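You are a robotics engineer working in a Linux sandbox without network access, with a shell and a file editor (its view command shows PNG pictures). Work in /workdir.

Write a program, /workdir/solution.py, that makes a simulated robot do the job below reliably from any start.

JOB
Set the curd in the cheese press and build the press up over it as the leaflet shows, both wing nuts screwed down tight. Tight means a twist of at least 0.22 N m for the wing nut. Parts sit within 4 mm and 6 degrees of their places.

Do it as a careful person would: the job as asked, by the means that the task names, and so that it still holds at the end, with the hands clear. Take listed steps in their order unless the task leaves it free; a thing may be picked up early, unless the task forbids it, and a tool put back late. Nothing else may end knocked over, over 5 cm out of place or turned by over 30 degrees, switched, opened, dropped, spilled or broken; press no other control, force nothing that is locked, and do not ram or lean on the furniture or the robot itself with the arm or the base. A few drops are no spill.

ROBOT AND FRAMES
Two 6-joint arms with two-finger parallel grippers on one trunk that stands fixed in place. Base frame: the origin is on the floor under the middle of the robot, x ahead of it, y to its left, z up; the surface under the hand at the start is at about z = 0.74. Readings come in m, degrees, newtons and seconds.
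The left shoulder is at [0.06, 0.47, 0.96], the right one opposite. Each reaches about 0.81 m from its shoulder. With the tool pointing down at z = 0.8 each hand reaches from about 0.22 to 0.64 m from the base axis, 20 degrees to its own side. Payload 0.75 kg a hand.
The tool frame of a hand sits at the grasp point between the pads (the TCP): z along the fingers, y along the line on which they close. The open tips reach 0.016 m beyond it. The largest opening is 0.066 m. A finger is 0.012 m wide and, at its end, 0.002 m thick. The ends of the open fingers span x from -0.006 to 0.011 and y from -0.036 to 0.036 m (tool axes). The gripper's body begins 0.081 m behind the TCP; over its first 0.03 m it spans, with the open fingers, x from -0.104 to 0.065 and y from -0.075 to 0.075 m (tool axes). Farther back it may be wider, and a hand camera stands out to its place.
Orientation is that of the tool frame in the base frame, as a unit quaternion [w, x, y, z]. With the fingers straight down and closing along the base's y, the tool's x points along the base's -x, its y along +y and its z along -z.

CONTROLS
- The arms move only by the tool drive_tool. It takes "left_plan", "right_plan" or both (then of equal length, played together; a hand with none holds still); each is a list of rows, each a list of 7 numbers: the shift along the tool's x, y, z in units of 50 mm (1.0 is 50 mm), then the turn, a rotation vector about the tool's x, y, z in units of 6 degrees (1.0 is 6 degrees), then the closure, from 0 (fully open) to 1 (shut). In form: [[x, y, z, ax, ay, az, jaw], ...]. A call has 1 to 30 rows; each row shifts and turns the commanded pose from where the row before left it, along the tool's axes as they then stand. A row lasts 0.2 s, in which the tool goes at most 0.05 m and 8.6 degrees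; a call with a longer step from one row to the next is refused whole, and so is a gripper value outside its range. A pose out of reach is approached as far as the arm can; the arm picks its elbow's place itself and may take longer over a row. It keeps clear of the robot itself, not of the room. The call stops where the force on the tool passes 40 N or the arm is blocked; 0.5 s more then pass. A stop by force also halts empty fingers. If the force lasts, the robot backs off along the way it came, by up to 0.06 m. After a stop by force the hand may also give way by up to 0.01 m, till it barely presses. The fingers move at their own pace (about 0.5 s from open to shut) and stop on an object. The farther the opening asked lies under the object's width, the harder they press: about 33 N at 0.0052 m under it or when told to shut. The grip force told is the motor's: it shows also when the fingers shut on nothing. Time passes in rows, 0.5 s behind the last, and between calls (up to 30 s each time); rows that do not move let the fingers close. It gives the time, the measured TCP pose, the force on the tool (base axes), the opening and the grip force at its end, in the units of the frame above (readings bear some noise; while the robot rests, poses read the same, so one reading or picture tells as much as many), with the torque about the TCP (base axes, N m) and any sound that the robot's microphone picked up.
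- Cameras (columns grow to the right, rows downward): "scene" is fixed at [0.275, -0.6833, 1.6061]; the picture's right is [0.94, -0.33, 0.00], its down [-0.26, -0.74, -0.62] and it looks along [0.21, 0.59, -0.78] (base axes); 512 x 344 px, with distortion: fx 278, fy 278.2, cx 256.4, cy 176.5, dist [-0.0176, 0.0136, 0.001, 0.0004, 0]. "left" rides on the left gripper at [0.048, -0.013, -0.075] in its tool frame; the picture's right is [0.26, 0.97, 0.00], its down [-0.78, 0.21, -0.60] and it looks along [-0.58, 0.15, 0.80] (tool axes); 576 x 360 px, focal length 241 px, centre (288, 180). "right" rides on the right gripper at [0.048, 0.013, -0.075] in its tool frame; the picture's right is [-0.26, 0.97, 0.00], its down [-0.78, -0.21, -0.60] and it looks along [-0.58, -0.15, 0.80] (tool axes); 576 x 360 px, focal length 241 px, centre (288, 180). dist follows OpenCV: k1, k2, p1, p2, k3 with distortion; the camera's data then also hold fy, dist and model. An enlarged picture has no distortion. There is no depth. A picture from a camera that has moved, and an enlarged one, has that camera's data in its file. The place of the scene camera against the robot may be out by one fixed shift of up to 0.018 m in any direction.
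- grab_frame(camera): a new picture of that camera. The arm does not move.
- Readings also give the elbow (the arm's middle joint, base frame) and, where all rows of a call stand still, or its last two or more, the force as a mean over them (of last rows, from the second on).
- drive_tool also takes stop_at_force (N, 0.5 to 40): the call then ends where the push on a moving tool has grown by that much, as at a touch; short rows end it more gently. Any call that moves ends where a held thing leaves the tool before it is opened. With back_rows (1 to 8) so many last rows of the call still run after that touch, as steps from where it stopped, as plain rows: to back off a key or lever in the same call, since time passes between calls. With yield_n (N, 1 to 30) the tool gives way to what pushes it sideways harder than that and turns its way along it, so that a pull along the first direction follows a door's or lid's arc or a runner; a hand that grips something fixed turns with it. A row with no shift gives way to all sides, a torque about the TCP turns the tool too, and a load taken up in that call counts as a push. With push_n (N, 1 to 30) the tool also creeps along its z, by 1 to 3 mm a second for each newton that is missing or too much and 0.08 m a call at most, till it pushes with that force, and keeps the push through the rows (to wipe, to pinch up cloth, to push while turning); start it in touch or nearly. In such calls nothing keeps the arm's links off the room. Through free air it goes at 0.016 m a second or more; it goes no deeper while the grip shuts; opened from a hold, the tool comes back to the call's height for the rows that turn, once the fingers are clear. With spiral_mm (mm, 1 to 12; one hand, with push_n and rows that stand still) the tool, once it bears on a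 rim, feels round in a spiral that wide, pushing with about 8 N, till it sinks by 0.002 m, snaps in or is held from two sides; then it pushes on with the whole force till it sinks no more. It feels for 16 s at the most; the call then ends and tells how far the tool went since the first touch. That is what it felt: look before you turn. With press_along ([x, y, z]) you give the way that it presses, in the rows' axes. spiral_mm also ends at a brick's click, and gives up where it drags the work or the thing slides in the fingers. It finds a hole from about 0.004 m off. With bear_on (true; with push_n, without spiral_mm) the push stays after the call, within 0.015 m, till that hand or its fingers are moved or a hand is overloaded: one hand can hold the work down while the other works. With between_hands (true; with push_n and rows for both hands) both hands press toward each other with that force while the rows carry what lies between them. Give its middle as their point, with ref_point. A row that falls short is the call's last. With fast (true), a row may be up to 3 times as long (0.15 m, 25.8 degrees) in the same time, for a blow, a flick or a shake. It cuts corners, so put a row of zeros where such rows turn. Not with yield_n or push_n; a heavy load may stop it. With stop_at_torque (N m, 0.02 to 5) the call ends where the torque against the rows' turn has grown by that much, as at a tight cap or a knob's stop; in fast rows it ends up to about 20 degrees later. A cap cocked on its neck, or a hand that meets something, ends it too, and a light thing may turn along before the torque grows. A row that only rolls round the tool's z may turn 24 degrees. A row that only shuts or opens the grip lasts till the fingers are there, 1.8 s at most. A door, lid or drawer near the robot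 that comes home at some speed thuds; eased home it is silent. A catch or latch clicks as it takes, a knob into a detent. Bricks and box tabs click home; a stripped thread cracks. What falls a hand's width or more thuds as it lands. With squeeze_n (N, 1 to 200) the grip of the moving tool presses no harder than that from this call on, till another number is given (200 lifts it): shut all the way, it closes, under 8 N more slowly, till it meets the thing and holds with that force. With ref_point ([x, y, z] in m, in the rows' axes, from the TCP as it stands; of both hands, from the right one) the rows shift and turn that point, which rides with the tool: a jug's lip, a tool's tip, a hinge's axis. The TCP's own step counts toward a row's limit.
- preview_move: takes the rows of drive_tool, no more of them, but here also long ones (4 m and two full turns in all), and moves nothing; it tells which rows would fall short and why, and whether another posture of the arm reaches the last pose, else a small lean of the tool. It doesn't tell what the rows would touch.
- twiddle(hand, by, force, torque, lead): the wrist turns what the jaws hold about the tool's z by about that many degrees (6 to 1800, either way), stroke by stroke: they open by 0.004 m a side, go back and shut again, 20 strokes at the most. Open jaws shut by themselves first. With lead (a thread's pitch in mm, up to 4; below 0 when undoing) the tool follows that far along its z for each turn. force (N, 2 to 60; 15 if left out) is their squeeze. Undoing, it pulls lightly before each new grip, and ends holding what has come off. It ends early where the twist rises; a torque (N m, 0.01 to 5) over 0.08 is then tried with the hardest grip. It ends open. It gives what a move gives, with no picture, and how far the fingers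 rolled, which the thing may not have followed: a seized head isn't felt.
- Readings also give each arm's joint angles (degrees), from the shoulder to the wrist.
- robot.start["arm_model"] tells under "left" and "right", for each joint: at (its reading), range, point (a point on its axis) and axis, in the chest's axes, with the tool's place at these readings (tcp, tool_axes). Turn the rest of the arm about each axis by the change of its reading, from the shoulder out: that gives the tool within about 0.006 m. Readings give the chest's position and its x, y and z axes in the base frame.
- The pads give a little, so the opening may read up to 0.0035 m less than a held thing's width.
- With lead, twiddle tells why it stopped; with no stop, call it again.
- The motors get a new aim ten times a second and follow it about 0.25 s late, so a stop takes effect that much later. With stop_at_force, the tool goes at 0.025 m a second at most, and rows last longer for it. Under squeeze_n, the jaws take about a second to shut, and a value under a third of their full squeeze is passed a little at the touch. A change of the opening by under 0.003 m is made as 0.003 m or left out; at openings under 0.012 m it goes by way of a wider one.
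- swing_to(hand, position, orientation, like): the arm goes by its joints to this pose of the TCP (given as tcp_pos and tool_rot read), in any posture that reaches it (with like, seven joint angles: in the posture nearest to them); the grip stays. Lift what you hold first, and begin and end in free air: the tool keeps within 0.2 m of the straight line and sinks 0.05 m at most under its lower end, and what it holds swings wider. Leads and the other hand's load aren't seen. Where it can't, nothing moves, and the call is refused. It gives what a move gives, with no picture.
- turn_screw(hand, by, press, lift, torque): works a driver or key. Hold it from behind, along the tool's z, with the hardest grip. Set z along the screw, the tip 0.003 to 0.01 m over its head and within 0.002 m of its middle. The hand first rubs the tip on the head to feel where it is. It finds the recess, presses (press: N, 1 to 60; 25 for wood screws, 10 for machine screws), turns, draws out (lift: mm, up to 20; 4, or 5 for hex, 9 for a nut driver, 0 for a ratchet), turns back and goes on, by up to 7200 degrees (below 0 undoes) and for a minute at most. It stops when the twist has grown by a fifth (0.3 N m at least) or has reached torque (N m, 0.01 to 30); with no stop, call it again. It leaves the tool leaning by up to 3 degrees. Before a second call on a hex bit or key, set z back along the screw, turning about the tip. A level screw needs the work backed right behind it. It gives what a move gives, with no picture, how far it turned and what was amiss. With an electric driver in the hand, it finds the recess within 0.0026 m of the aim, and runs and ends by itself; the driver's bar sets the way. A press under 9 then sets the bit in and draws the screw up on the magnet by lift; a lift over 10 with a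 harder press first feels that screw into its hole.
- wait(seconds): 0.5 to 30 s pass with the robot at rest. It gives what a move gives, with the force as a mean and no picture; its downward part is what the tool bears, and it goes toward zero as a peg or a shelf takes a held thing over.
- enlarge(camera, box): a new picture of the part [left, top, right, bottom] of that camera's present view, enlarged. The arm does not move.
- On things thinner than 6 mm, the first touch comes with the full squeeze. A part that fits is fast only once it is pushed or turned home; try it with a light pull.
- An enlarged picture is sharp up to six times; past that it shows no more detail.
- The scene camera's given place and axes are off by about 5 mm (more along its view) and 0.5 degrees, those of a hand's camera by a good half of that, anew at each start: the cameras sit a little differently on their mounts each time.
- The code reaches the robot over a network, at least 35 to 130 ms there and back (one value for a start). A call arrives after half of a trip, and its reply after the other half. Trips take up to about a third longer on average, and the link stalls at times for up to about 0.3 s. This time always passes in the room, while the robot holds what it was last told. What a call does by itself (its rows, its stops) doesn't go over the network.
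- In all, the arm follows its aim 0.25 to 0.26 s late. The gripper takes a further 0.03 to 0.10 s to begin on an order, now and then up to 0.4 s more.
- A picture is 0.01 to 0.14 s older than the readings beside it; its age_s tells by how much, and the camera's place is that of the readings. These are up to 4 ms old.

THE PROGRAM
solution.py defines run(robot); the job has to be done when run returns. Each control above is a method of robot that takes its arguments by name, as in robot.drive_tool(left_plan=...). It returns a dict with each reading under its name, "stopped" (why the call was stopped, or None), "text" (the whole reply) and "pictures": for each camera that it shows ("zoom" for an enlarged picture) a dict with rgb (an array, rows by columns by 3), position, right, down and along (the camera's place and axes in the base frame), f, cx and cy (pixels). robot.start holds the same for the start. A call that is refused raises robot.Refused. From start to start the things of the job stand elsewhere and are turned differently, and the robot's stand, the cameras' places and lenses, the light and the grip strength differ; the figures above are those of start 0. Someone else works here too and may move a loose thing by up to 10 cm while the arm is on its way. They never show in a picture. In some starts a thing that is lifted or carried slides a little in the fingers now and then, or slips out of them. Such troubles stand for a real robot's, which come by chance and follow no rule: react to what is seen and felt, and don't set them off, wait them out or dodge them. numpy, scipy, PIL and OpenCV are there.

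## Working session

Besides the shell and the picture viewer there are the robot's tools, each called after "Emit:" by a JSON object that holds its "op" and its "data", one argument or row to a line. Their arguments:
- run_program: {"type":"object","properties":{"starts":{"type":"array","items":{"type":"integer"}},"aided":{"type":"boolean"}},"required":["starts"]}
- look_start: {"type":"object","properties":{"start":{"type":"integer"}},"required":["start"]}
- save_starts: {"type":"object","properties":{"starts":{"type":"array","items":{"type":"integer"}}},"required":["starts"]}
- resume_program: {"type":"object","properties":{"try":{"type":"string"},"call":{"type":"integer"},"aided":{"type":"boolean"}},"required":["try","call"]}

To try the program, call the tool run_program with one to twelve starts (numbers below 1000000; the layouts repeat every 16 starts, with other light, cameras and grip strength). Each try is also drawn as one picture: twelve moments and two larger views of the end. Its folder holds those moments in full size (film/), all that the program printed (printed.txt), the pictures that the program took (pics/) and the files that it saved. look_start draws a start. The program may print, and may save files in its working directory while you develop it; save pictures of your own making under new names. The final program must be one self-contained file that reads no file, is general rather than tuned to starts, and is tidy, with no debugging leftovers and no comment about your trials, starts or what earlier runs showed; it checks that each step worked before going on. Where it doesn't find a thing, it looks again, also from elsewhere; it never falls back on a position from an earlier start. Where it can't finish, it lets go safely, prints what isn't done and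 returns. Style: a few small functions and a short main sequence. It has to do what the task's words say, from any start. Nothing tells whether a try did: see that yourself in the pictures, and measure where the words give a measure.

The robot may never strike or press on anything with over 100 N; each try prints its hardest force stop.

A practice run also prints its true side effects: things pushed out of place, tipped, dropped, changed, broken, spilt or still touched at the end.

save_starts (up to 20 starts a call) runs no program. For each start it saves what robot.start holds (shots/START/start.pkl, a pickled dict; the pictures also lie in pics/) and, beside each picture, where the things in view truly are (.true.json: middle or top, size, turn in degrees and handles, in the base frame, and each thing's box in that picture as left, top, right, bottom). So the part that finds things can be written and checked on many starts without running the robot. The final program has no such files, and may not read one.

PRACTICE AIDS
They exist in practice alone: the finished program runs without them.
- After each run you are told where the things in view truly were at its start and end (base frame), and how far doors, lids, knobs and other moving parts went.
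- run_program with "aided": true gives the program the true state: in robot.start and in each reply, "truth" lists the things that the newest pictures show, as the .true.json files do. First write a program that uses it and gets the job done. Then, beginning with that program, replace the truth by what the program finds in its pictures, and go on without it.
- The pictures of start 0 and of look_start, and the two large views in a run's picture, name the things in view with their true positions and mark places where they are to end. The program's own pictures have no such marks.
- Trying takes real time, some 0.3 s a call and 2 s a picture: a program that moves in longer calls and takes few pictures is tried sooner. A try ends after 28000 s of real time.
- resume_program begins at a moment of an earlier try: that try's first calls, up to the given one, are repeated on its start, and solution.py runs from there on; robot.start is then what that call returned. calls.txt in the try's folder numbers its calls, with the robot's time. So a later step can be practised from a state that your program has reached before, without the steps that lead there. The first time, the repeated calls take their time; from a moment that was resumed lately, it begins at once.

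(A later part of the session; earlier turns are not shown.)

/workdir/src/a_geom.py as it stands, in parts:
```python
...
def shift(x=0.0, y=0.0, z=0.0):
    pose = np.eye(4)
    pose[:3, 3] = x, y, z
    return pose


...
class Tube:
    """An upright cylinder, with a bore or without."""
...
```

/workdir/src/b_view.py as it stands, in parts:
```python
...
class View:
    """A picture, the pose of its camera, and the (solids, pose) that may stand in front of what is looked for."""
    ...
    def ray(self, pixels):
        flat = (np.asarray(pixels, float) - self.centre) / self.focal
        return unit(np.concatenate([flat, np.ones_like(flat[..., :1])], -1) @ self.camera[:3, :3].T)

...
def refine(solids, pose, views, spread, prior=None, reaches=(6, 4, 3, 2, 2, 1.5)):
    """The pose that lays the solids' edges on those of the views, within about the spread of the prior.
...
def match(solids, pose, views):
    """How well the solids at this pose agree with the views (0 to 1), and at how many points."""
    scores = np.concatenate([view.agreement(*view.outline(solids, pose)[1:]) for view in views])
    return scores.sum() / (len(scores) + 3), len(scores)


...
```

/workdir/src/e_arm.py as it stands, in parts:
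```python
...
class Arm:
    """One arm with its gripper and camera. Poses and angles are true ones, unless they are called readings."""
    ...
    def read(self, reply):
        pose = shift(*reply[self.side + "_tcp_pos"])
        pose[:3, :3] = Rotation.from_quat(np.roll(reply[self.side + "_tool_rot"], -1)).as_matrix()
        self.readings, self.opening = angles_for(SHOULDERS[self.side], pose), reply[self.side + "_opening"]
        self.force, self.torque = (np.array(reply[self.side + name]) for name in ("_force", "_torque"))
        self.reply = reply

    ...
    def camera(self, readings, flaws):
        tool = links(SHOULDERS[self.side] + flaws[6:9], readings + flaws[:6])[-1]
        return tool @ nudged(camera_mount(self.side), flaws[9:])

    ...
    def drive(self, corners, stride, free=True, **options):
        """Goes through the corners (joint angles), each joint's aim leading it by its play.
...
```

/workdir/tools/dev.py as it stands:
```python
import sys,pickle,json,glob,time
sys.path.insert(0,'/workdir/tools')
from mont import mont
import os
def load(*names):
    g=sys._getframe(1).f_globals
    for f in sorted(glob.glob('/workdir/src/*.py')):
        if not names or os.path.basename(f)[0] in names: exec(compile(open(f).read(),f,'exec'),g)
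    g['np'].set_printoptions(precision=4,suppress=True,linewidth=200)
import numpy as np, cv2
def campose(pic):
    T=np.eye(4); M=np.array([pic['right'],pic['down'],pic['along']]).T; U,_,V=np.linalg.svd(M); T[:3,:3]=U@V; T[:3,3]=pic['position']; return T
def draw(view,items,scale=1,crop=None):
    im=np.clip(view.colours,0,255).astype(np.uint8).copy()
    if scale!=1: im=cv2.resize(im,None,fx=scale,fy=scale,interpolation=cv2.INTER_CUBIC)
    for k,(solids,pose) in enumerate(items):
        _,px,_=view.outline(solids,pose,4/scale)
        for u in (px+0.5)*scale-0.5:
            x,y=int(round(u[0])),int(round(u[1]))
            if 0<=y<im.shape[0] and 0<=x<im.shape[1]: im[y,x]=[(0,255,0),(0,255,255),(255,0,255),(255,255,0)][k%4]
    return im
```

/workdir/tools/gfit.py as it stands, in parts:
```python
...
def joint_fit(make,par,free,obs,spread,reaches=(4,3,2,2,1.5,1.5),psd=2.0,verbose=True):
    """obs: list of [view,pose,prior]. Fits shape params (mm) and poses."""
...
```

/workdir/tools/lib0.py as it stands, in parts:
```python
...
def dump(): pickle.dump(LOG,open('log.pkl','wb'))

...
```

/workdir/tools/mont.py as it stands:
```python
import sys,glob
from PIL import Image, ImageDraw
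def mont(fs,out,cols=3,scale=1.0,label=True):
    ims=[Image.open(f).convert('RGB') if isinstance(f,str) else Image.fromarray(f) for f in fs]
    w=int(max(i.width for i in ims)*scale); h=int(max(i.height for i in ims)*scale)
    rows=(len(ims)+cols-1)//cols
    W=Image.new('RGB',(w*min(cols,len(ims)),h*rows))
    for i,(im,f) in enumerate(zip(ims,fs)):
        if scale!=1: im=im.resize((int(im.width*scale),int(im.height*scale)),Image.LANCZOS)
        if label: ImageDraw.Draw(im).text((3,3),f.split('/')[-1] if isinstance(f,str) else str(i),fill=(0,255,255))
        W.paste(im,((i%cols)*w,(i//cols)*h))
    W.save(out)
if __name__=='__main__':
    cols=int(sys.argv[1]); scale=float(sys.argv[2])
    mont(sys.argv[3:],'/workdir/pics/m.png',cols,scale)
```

View /workdir/runs/018_start3/film.png

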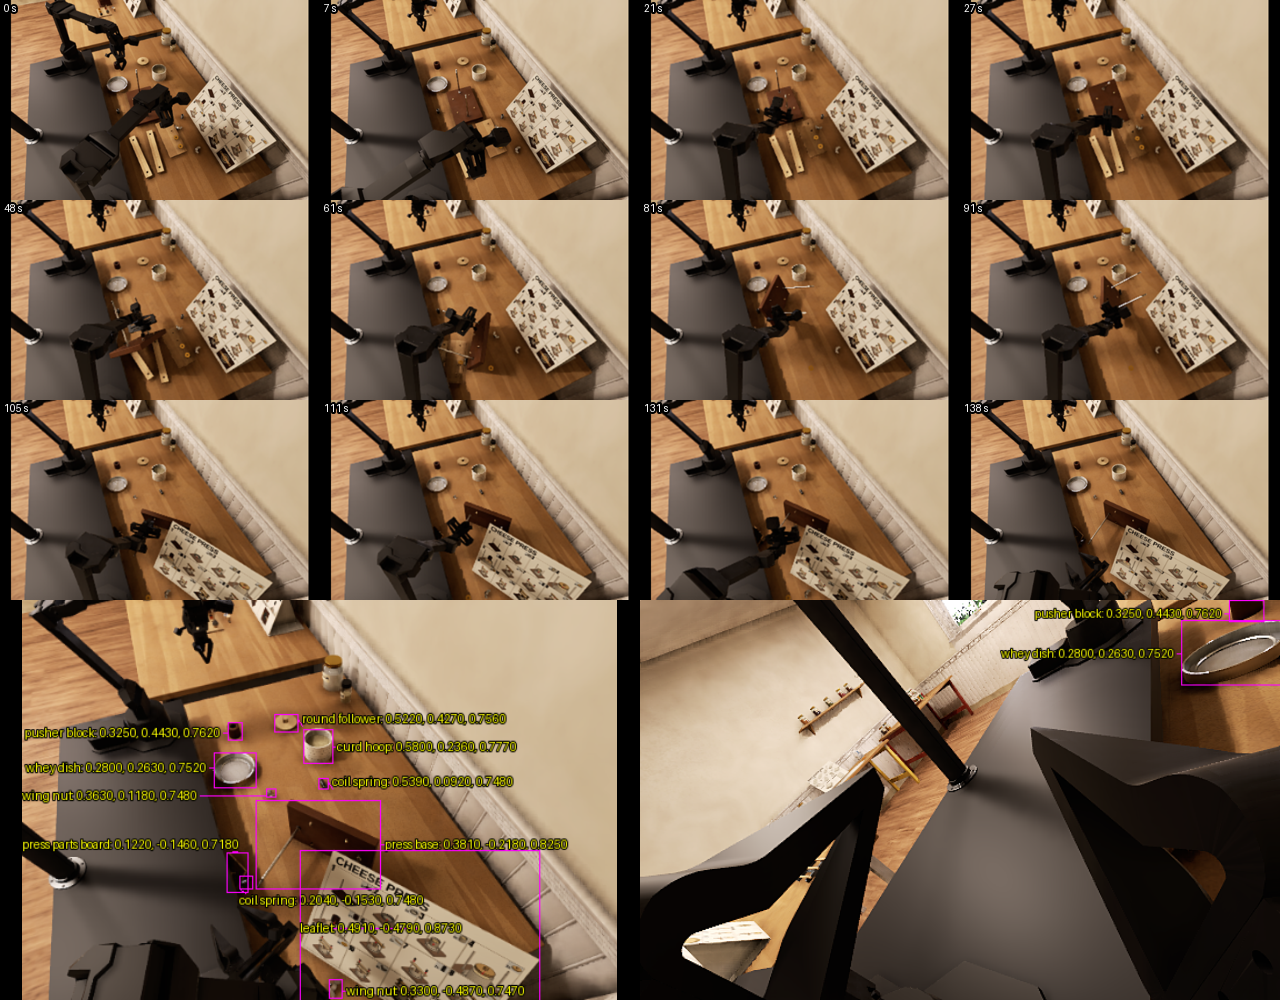

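```bash
cd /workdir
cat tools/gfit.py; cat tools/g9.py | head -30; python3 - <<'E'
import sys; sys.path.insert(0,'/workdir/tools')
from dev import *
L=pickle.load(open('/workdir/runs/008_start3/log.pkl','rb'))
S=[e for e in L if e.get('thing') and 'spring' in e['thing']['name']]
print(len(S),S[0].keys())
k=[k for k in S[0] if isinstance(S[0][k],dict) and 'rgb' in S[0][k]]; print(k)
mont([e[k[0]]['rgb'] for e in S],'/workdir/pics/m.png',3,.8)
E
```

```text
from dev import *
load('a','b')
def joint_fit(make,par,free,obs,spread,reaches=(4,3,2,2,1.5,1.5),psd=2.0,verbose=True):
    """obs: list of [view,pose,prior]. Fits shape params (mm) and poses."""
    par=dict(par); par0=dict(par); nf=len(free)
    for reach in reaches:
        S=make(**par); H=np.eye(nf)/psd**2; g=np.array([(par0[k]-par[k])/psd**2 for k in free]); keep=[]
        for o in obs:
            v,T,T0=o; eye=apply(inverse(T),v.eye); sp=3*length(eye)/v.focal
            pts,px,n=v.outline(S,T,3)
            if len(pts)<5: keep.append(None); continue
            gaps,clear=v.find_edges(px,n,reach)
            J=v.slopes(pts,n,place_of(T)); G=np.zeros((len(pts),nf))
            allp=lambda S_:[np.concatenate([e[0] for e in s.edges(eye,sp)]) for s in S_]
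            a0=allp(S); P0=np.concatenate(a0); idx=spatial.cKDTree(apply(T,P0)).query(pts)[1]
            for j,k in enumerate(free):
                for h in (1e-4,-1e-4):
                    a1=allp(make(**{**par,k:par[k]+h}))
                    if all(len(x)==len(y) for x,y in zip(a0,a1)): break
                G[:,j]=((v.project(apply(T,np.concatenate(a1)[idx]))-px)*n).sum(1)/h
            w=clear**2/(1+(gaps/(0.4*reach))**2)**2/1.5**2
            St=np.diag(1/np.square(spread)); A=J.T*w@J+St; b=J.T*w@gaps+St@step_between(T,T0); Cc=J.T*w@G
            Ai=np.linalg.inv(A); H+=G.T*w@G-Cc.T@Ai@Cc; g+=G.T*w@gaps-Cc.T@Ai@b; keep.append((Ai,b,Cc))
        d=np.linalg.solve(H,g)
        for k,x in zip(free,d): par[k]+=x
        for o,kk in zip(obs,keep):
            if kk: o[1]=nudged(o[1],kk[0]@(kk[1]-kk[2]@d))
    sd=np.sqrt(np.diag(np.linalg.inv(H)))
    if verbose: print({k:'%.2f+-%.2f'%(par[k],s) for k,s in zip(free,sd)})
    return par
from dev import *
from gfit import joint_fit
load('a','b','c')
import inspect
L=pickle.load(open('/workdir/runs/008_start3/log.pkl','rb'))
def nut(R=8,H=10.5,b=4.4,t=1.5,x1=12.8,z1=2.5,x2=20.5,z2=11.5,x3=20.3,z3=18.,x4=14.,z4=19,z0=1.3,z5=10.7):
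    P=[(7.5,z0),(x1,z1),(x2,z2),(x3,z3),(x4,z4),(7.5,z5)]
    return [Tube(R,0,H,b),*(Block(*([(s*x,y,z) for x,z in P] for y in (-t,t))) for s in (-1,1))]
def par(f): return {k:v.default for k,v in inspect.signature(f).parameters.items()}
p=par(nut); free=['R','H','b','t','x1','z1','z2','x3','z3','x4','z4','z0','z5']
for it in range(2):
  obs=[]
  for i in (25,27,29,31):
    e=L[i]; t=e['thing']; v=View(e['pic'],campose(e['pic'])); S=nut(**p); best=[]
    for k in (0,180):
      for roll in (-20,0,20):
        T0=shift(*t['centre'])@turn(Z,t['yaw']+k)@turn(X,90)@turn(Z,roll)@shift(0,0,-0.010)
        for s,T in slide(S,T0,v,130,2):
            T,_=refine(S,T,[v],[.01]*3+[10]*3,reaches=(10,8,6,4,3,2))
            best.append((match(S,T,[v])[0],T))
    s,T=max(best,key=lambda a:a[0]); obs.append([v,T,T]); print(i,round(s,2),T[2,:3].round(2))
  p=joint_fit(nut,p,free,obs,np.array([.01]*3+[10]*3),reaches=(6,5,4,3,3,2,2,1.5,1.5))
ims=[]
for v,T,_ in obs:
    u=(v.project(apply(T,[0,0,.01]))*3).astype(int); im=np.pad(draw(v,[(nut(**p),T)],3),((400,400),(400,400),(0,0)))
    ims.append(im[u[1]+50:u[1]+750,u[0]+100:u[0]+700]); print(T[2,:3])
mont(ims,'/workdir/pics/m.png',2,1)
4 dict_keys(['side', 'pic', 'p', 'R', 'q', 'op', 'tag', 'box', 'truth', 'thing'])
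['pic']
```

View /workdir/pics/m.png

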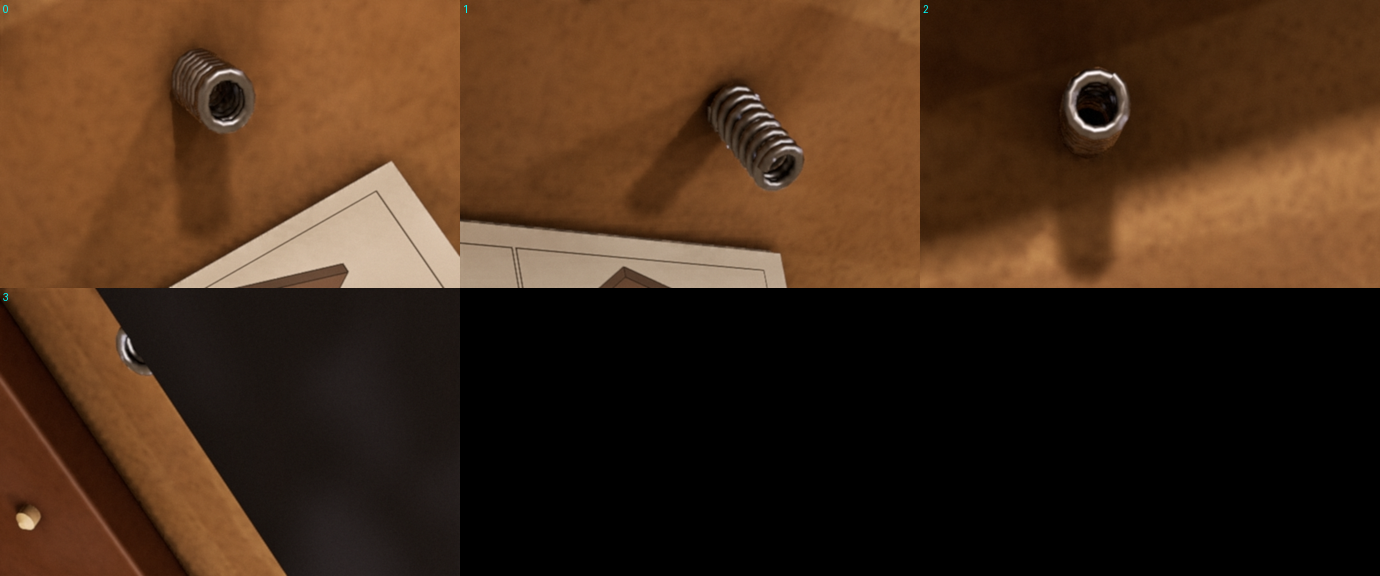

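```bash
cd /workdir; ls runs/015_start3/pics | sed -n '1,400p' | grep -c zoom; python3 - <<'E'
import sys; sys.path.insert(0,'/workdir/tools')
from dev import *
from PIL import Image
# find raw pictures that match the overlays
out=[]
for run,names in(('015_start3',['o024','o025','o027','o028']),('015_start6',['o024','o025'])):
    raws=sorted(glob.glob(f'/workdir/runs/{run}/pics/*zoom*.png'))+sorted(glob.glob(f'/workdir/runs/{run}/pics/*zoom*.jpg'))
    R=[np.array(Image.open(f).convert('RGB').resize((72,45)),float) for f in raws]
    for n in names:
        o=np.array(Image.open(glob.glob(f'/workdir/runs/{run}/{n}*')[0]).resize((72,45)),float)
        i=np.argmin([abs(r-o).mean() for r in R]); out.append(raws[i])
print(out); print(open(out[0].rsplit('.',1)[0]+'.json').read())
ims=[np.array(Image.open(f).convert('RGB')) for f in out]
c=[(260,190),(260,150),(290,170),(280,180),(290,150),(290,150)]
mont([np.clip(255*(im[max(0,y-170):max(0,y-170)+330,x-100:x+100]/255.)**.7,0,255).astype(np.uint8) for im,(x,y) in zip(ims,c)][:6],'/workdir/pics/m.png',3,2)
pickle.dump(out,open('/workdir/pics/springs.pkl','wb'))
E
```

```text
144
['/workdir/runs/015_start3/pics/253_zoom.png', '/workdir/runs/015_start3/pics/267_zoom.png', '/workdir/runs/015_start3/pics/283_zoom.png', '/workdir/runs/015_start3/pics/297_zoom.png', '/workdir/runs/015_start6/pics/253_zoom.png', '/workdir/runs/015_start6/pics/267_zoom.png']
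{"position": [0.5117, -0.1918, 0.8795], "right": [-0.4832, 0.8694, 0.1025], "down": [0.5632, 0.2191, 0.7967], "along": [0.6703, 0.4427, -0.5956], "f": 611.8, "cx": 307.0, "cy": 405.6, "age_s": 0.077}
```

View /workdir/pics/m.png

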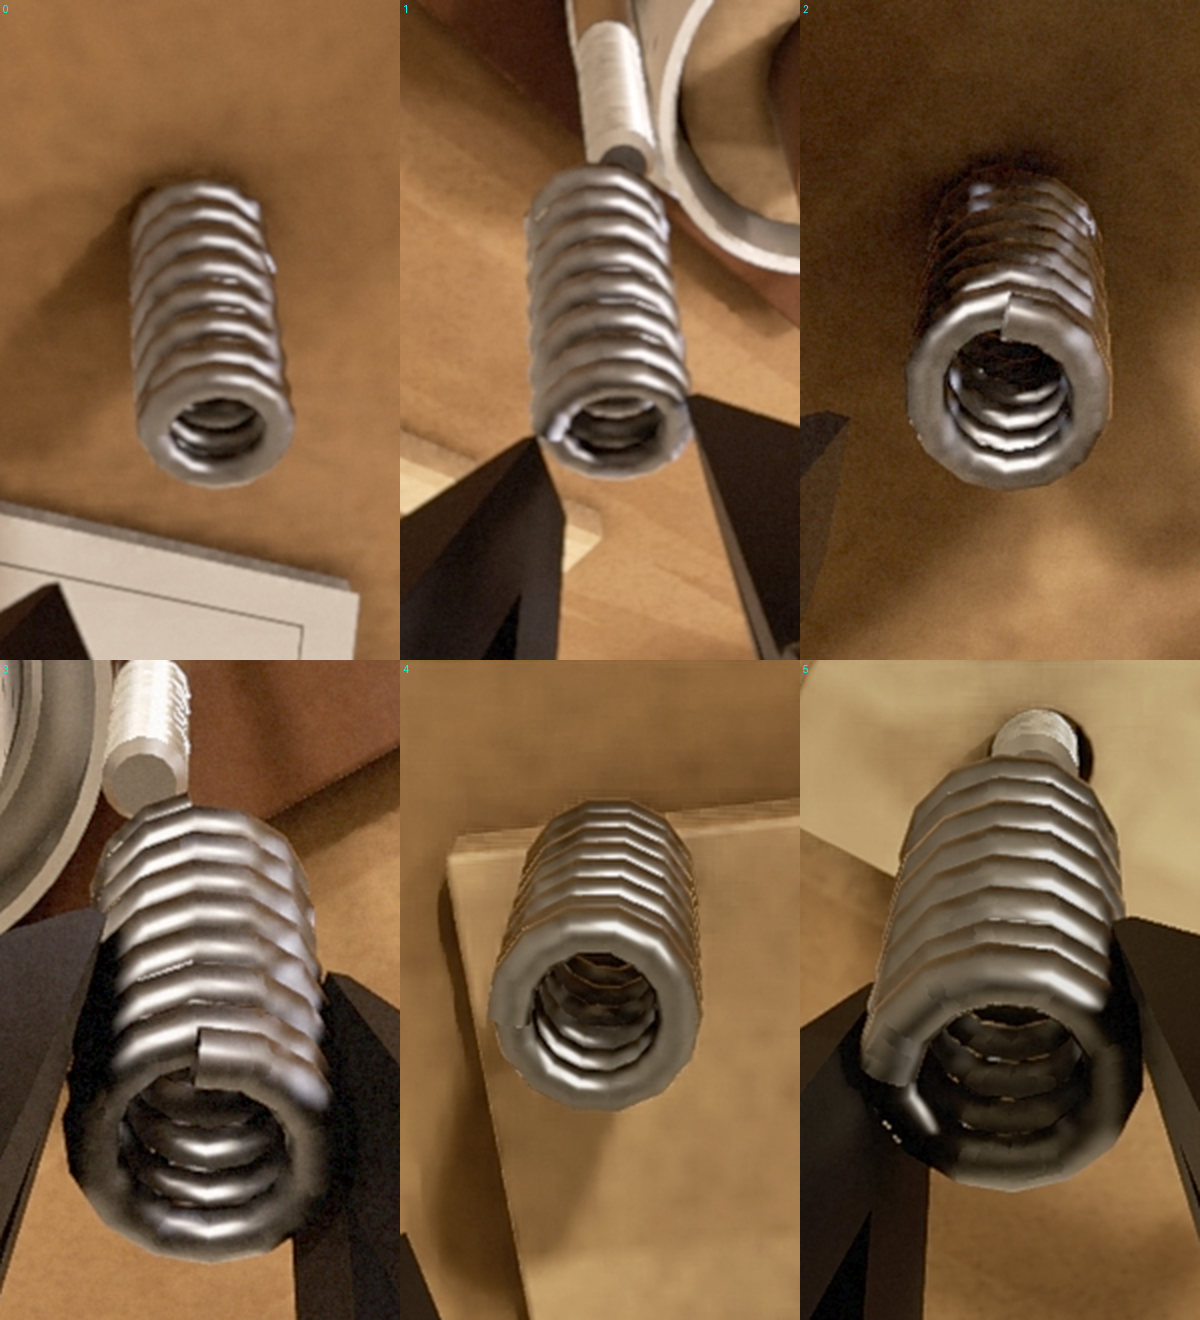

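```bash
cd /workdir/tools; cat > g12.py <<'E'
from dev import *
from gfit import joint_fit
load('a','b','c')
from PIL import Image
fs=pickle.load(open('/workdir/pics/springs.pkl','rb'))
c=[(260,190),(260,150),(290,170),(280,180),(290,150),(290,150)]
# hand-read centres of the top ring and of the foot, and widths, in the 2x montage
top=[(215,430),(613,422),(1008,392),(200,1145),(595,1015),(1003,1075)]; foot=[(198,225),(598,212),(1020,235),(200,880),(610,870),(1012,830)]; wid=[158,160,205,265,210,282]
def mk(R=8.8,b=5.5,z0=2,z1=38): return [Tube(R,z0,z1,b)]
obs=[]
for i,f in enumerate(fs):
    p=json.load(open(f[:-3]+'json')); p['rgb']=np.array(Image.open(f).convert('RGB')); v=View(p,campose(p))
    o=np.array([c[i][0]-100,max(0,c[i][1]-170)]); q=lambda u:(np.array(u)-[400*(i%3),660*(i//3)])/2+o
    r=v.ray(q(top[i])); d=.0176*v.focal/(wid[i]/2)/(r@v.camera[:3,2]); P=v.eye+r*d
    T=shift(*P)@shift(0,0,-.038); T,_=refine(mk(),T,[v],[.004]*3+[5,5,1],reaches=(8,6,4,3,2)); obs.append([v,T,T]); print(match(mk(),T,[v]))
p=joint_fit(mk,dict(R=8.8,b=5.5,z0=2,z1=38),['b','z0'],obs,np.array([.004]*3+[3,3,1]),reaches=(6,5,4,3,3,2,2,1.5))
ims=[]
for (v,T,_),(x,y) in zip(obs,c):
    print(match(mk(**p),T,[v]),T[:3,2]); im=draw(v,[(mk(**p),T)],2); y=max(0,y-170); ims.append(im[2*y:2*y+660,2*x-200:2*x+200])
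mont(ims,'/workdir/pics/m.png',6,.65)
E
OMP_NUM_THREADS=1 python3 g12.py
```

```text
(np.float64(0.6797622453282453), 151)
(np.float64(0.6563836019849479), 151)
(np.float64(0.5994737701739357), 185)
(np.float64(0.5870550746354259), 203)
(np.float64(0.5683112942631665), 184)
(np.float64(0.43877860541582425), 205)
{'b': '5.52+-0.04', 'z0': '2.06+-0.64'}
(np.float64(0.6789501138815294), 151) [0.0119 0.0197 0.9997]
(np.float64(0.6563476461137658), 151) [0.0048 0.0116 0.9999]
(np.float64(0.6027705564635131), 185) [-0.0289  0.0002  0.9996]
(np.float64(0.5897977787268269), 204) [-0.0145 -0.0255  0.9996]
(np.float64(0.5770586298561677), 183) [ 0.0092 -0.0047  0.9999]
(np.float64(0.45666194223908), 205) [ 0.0111 -0.0159  0.9998]
```

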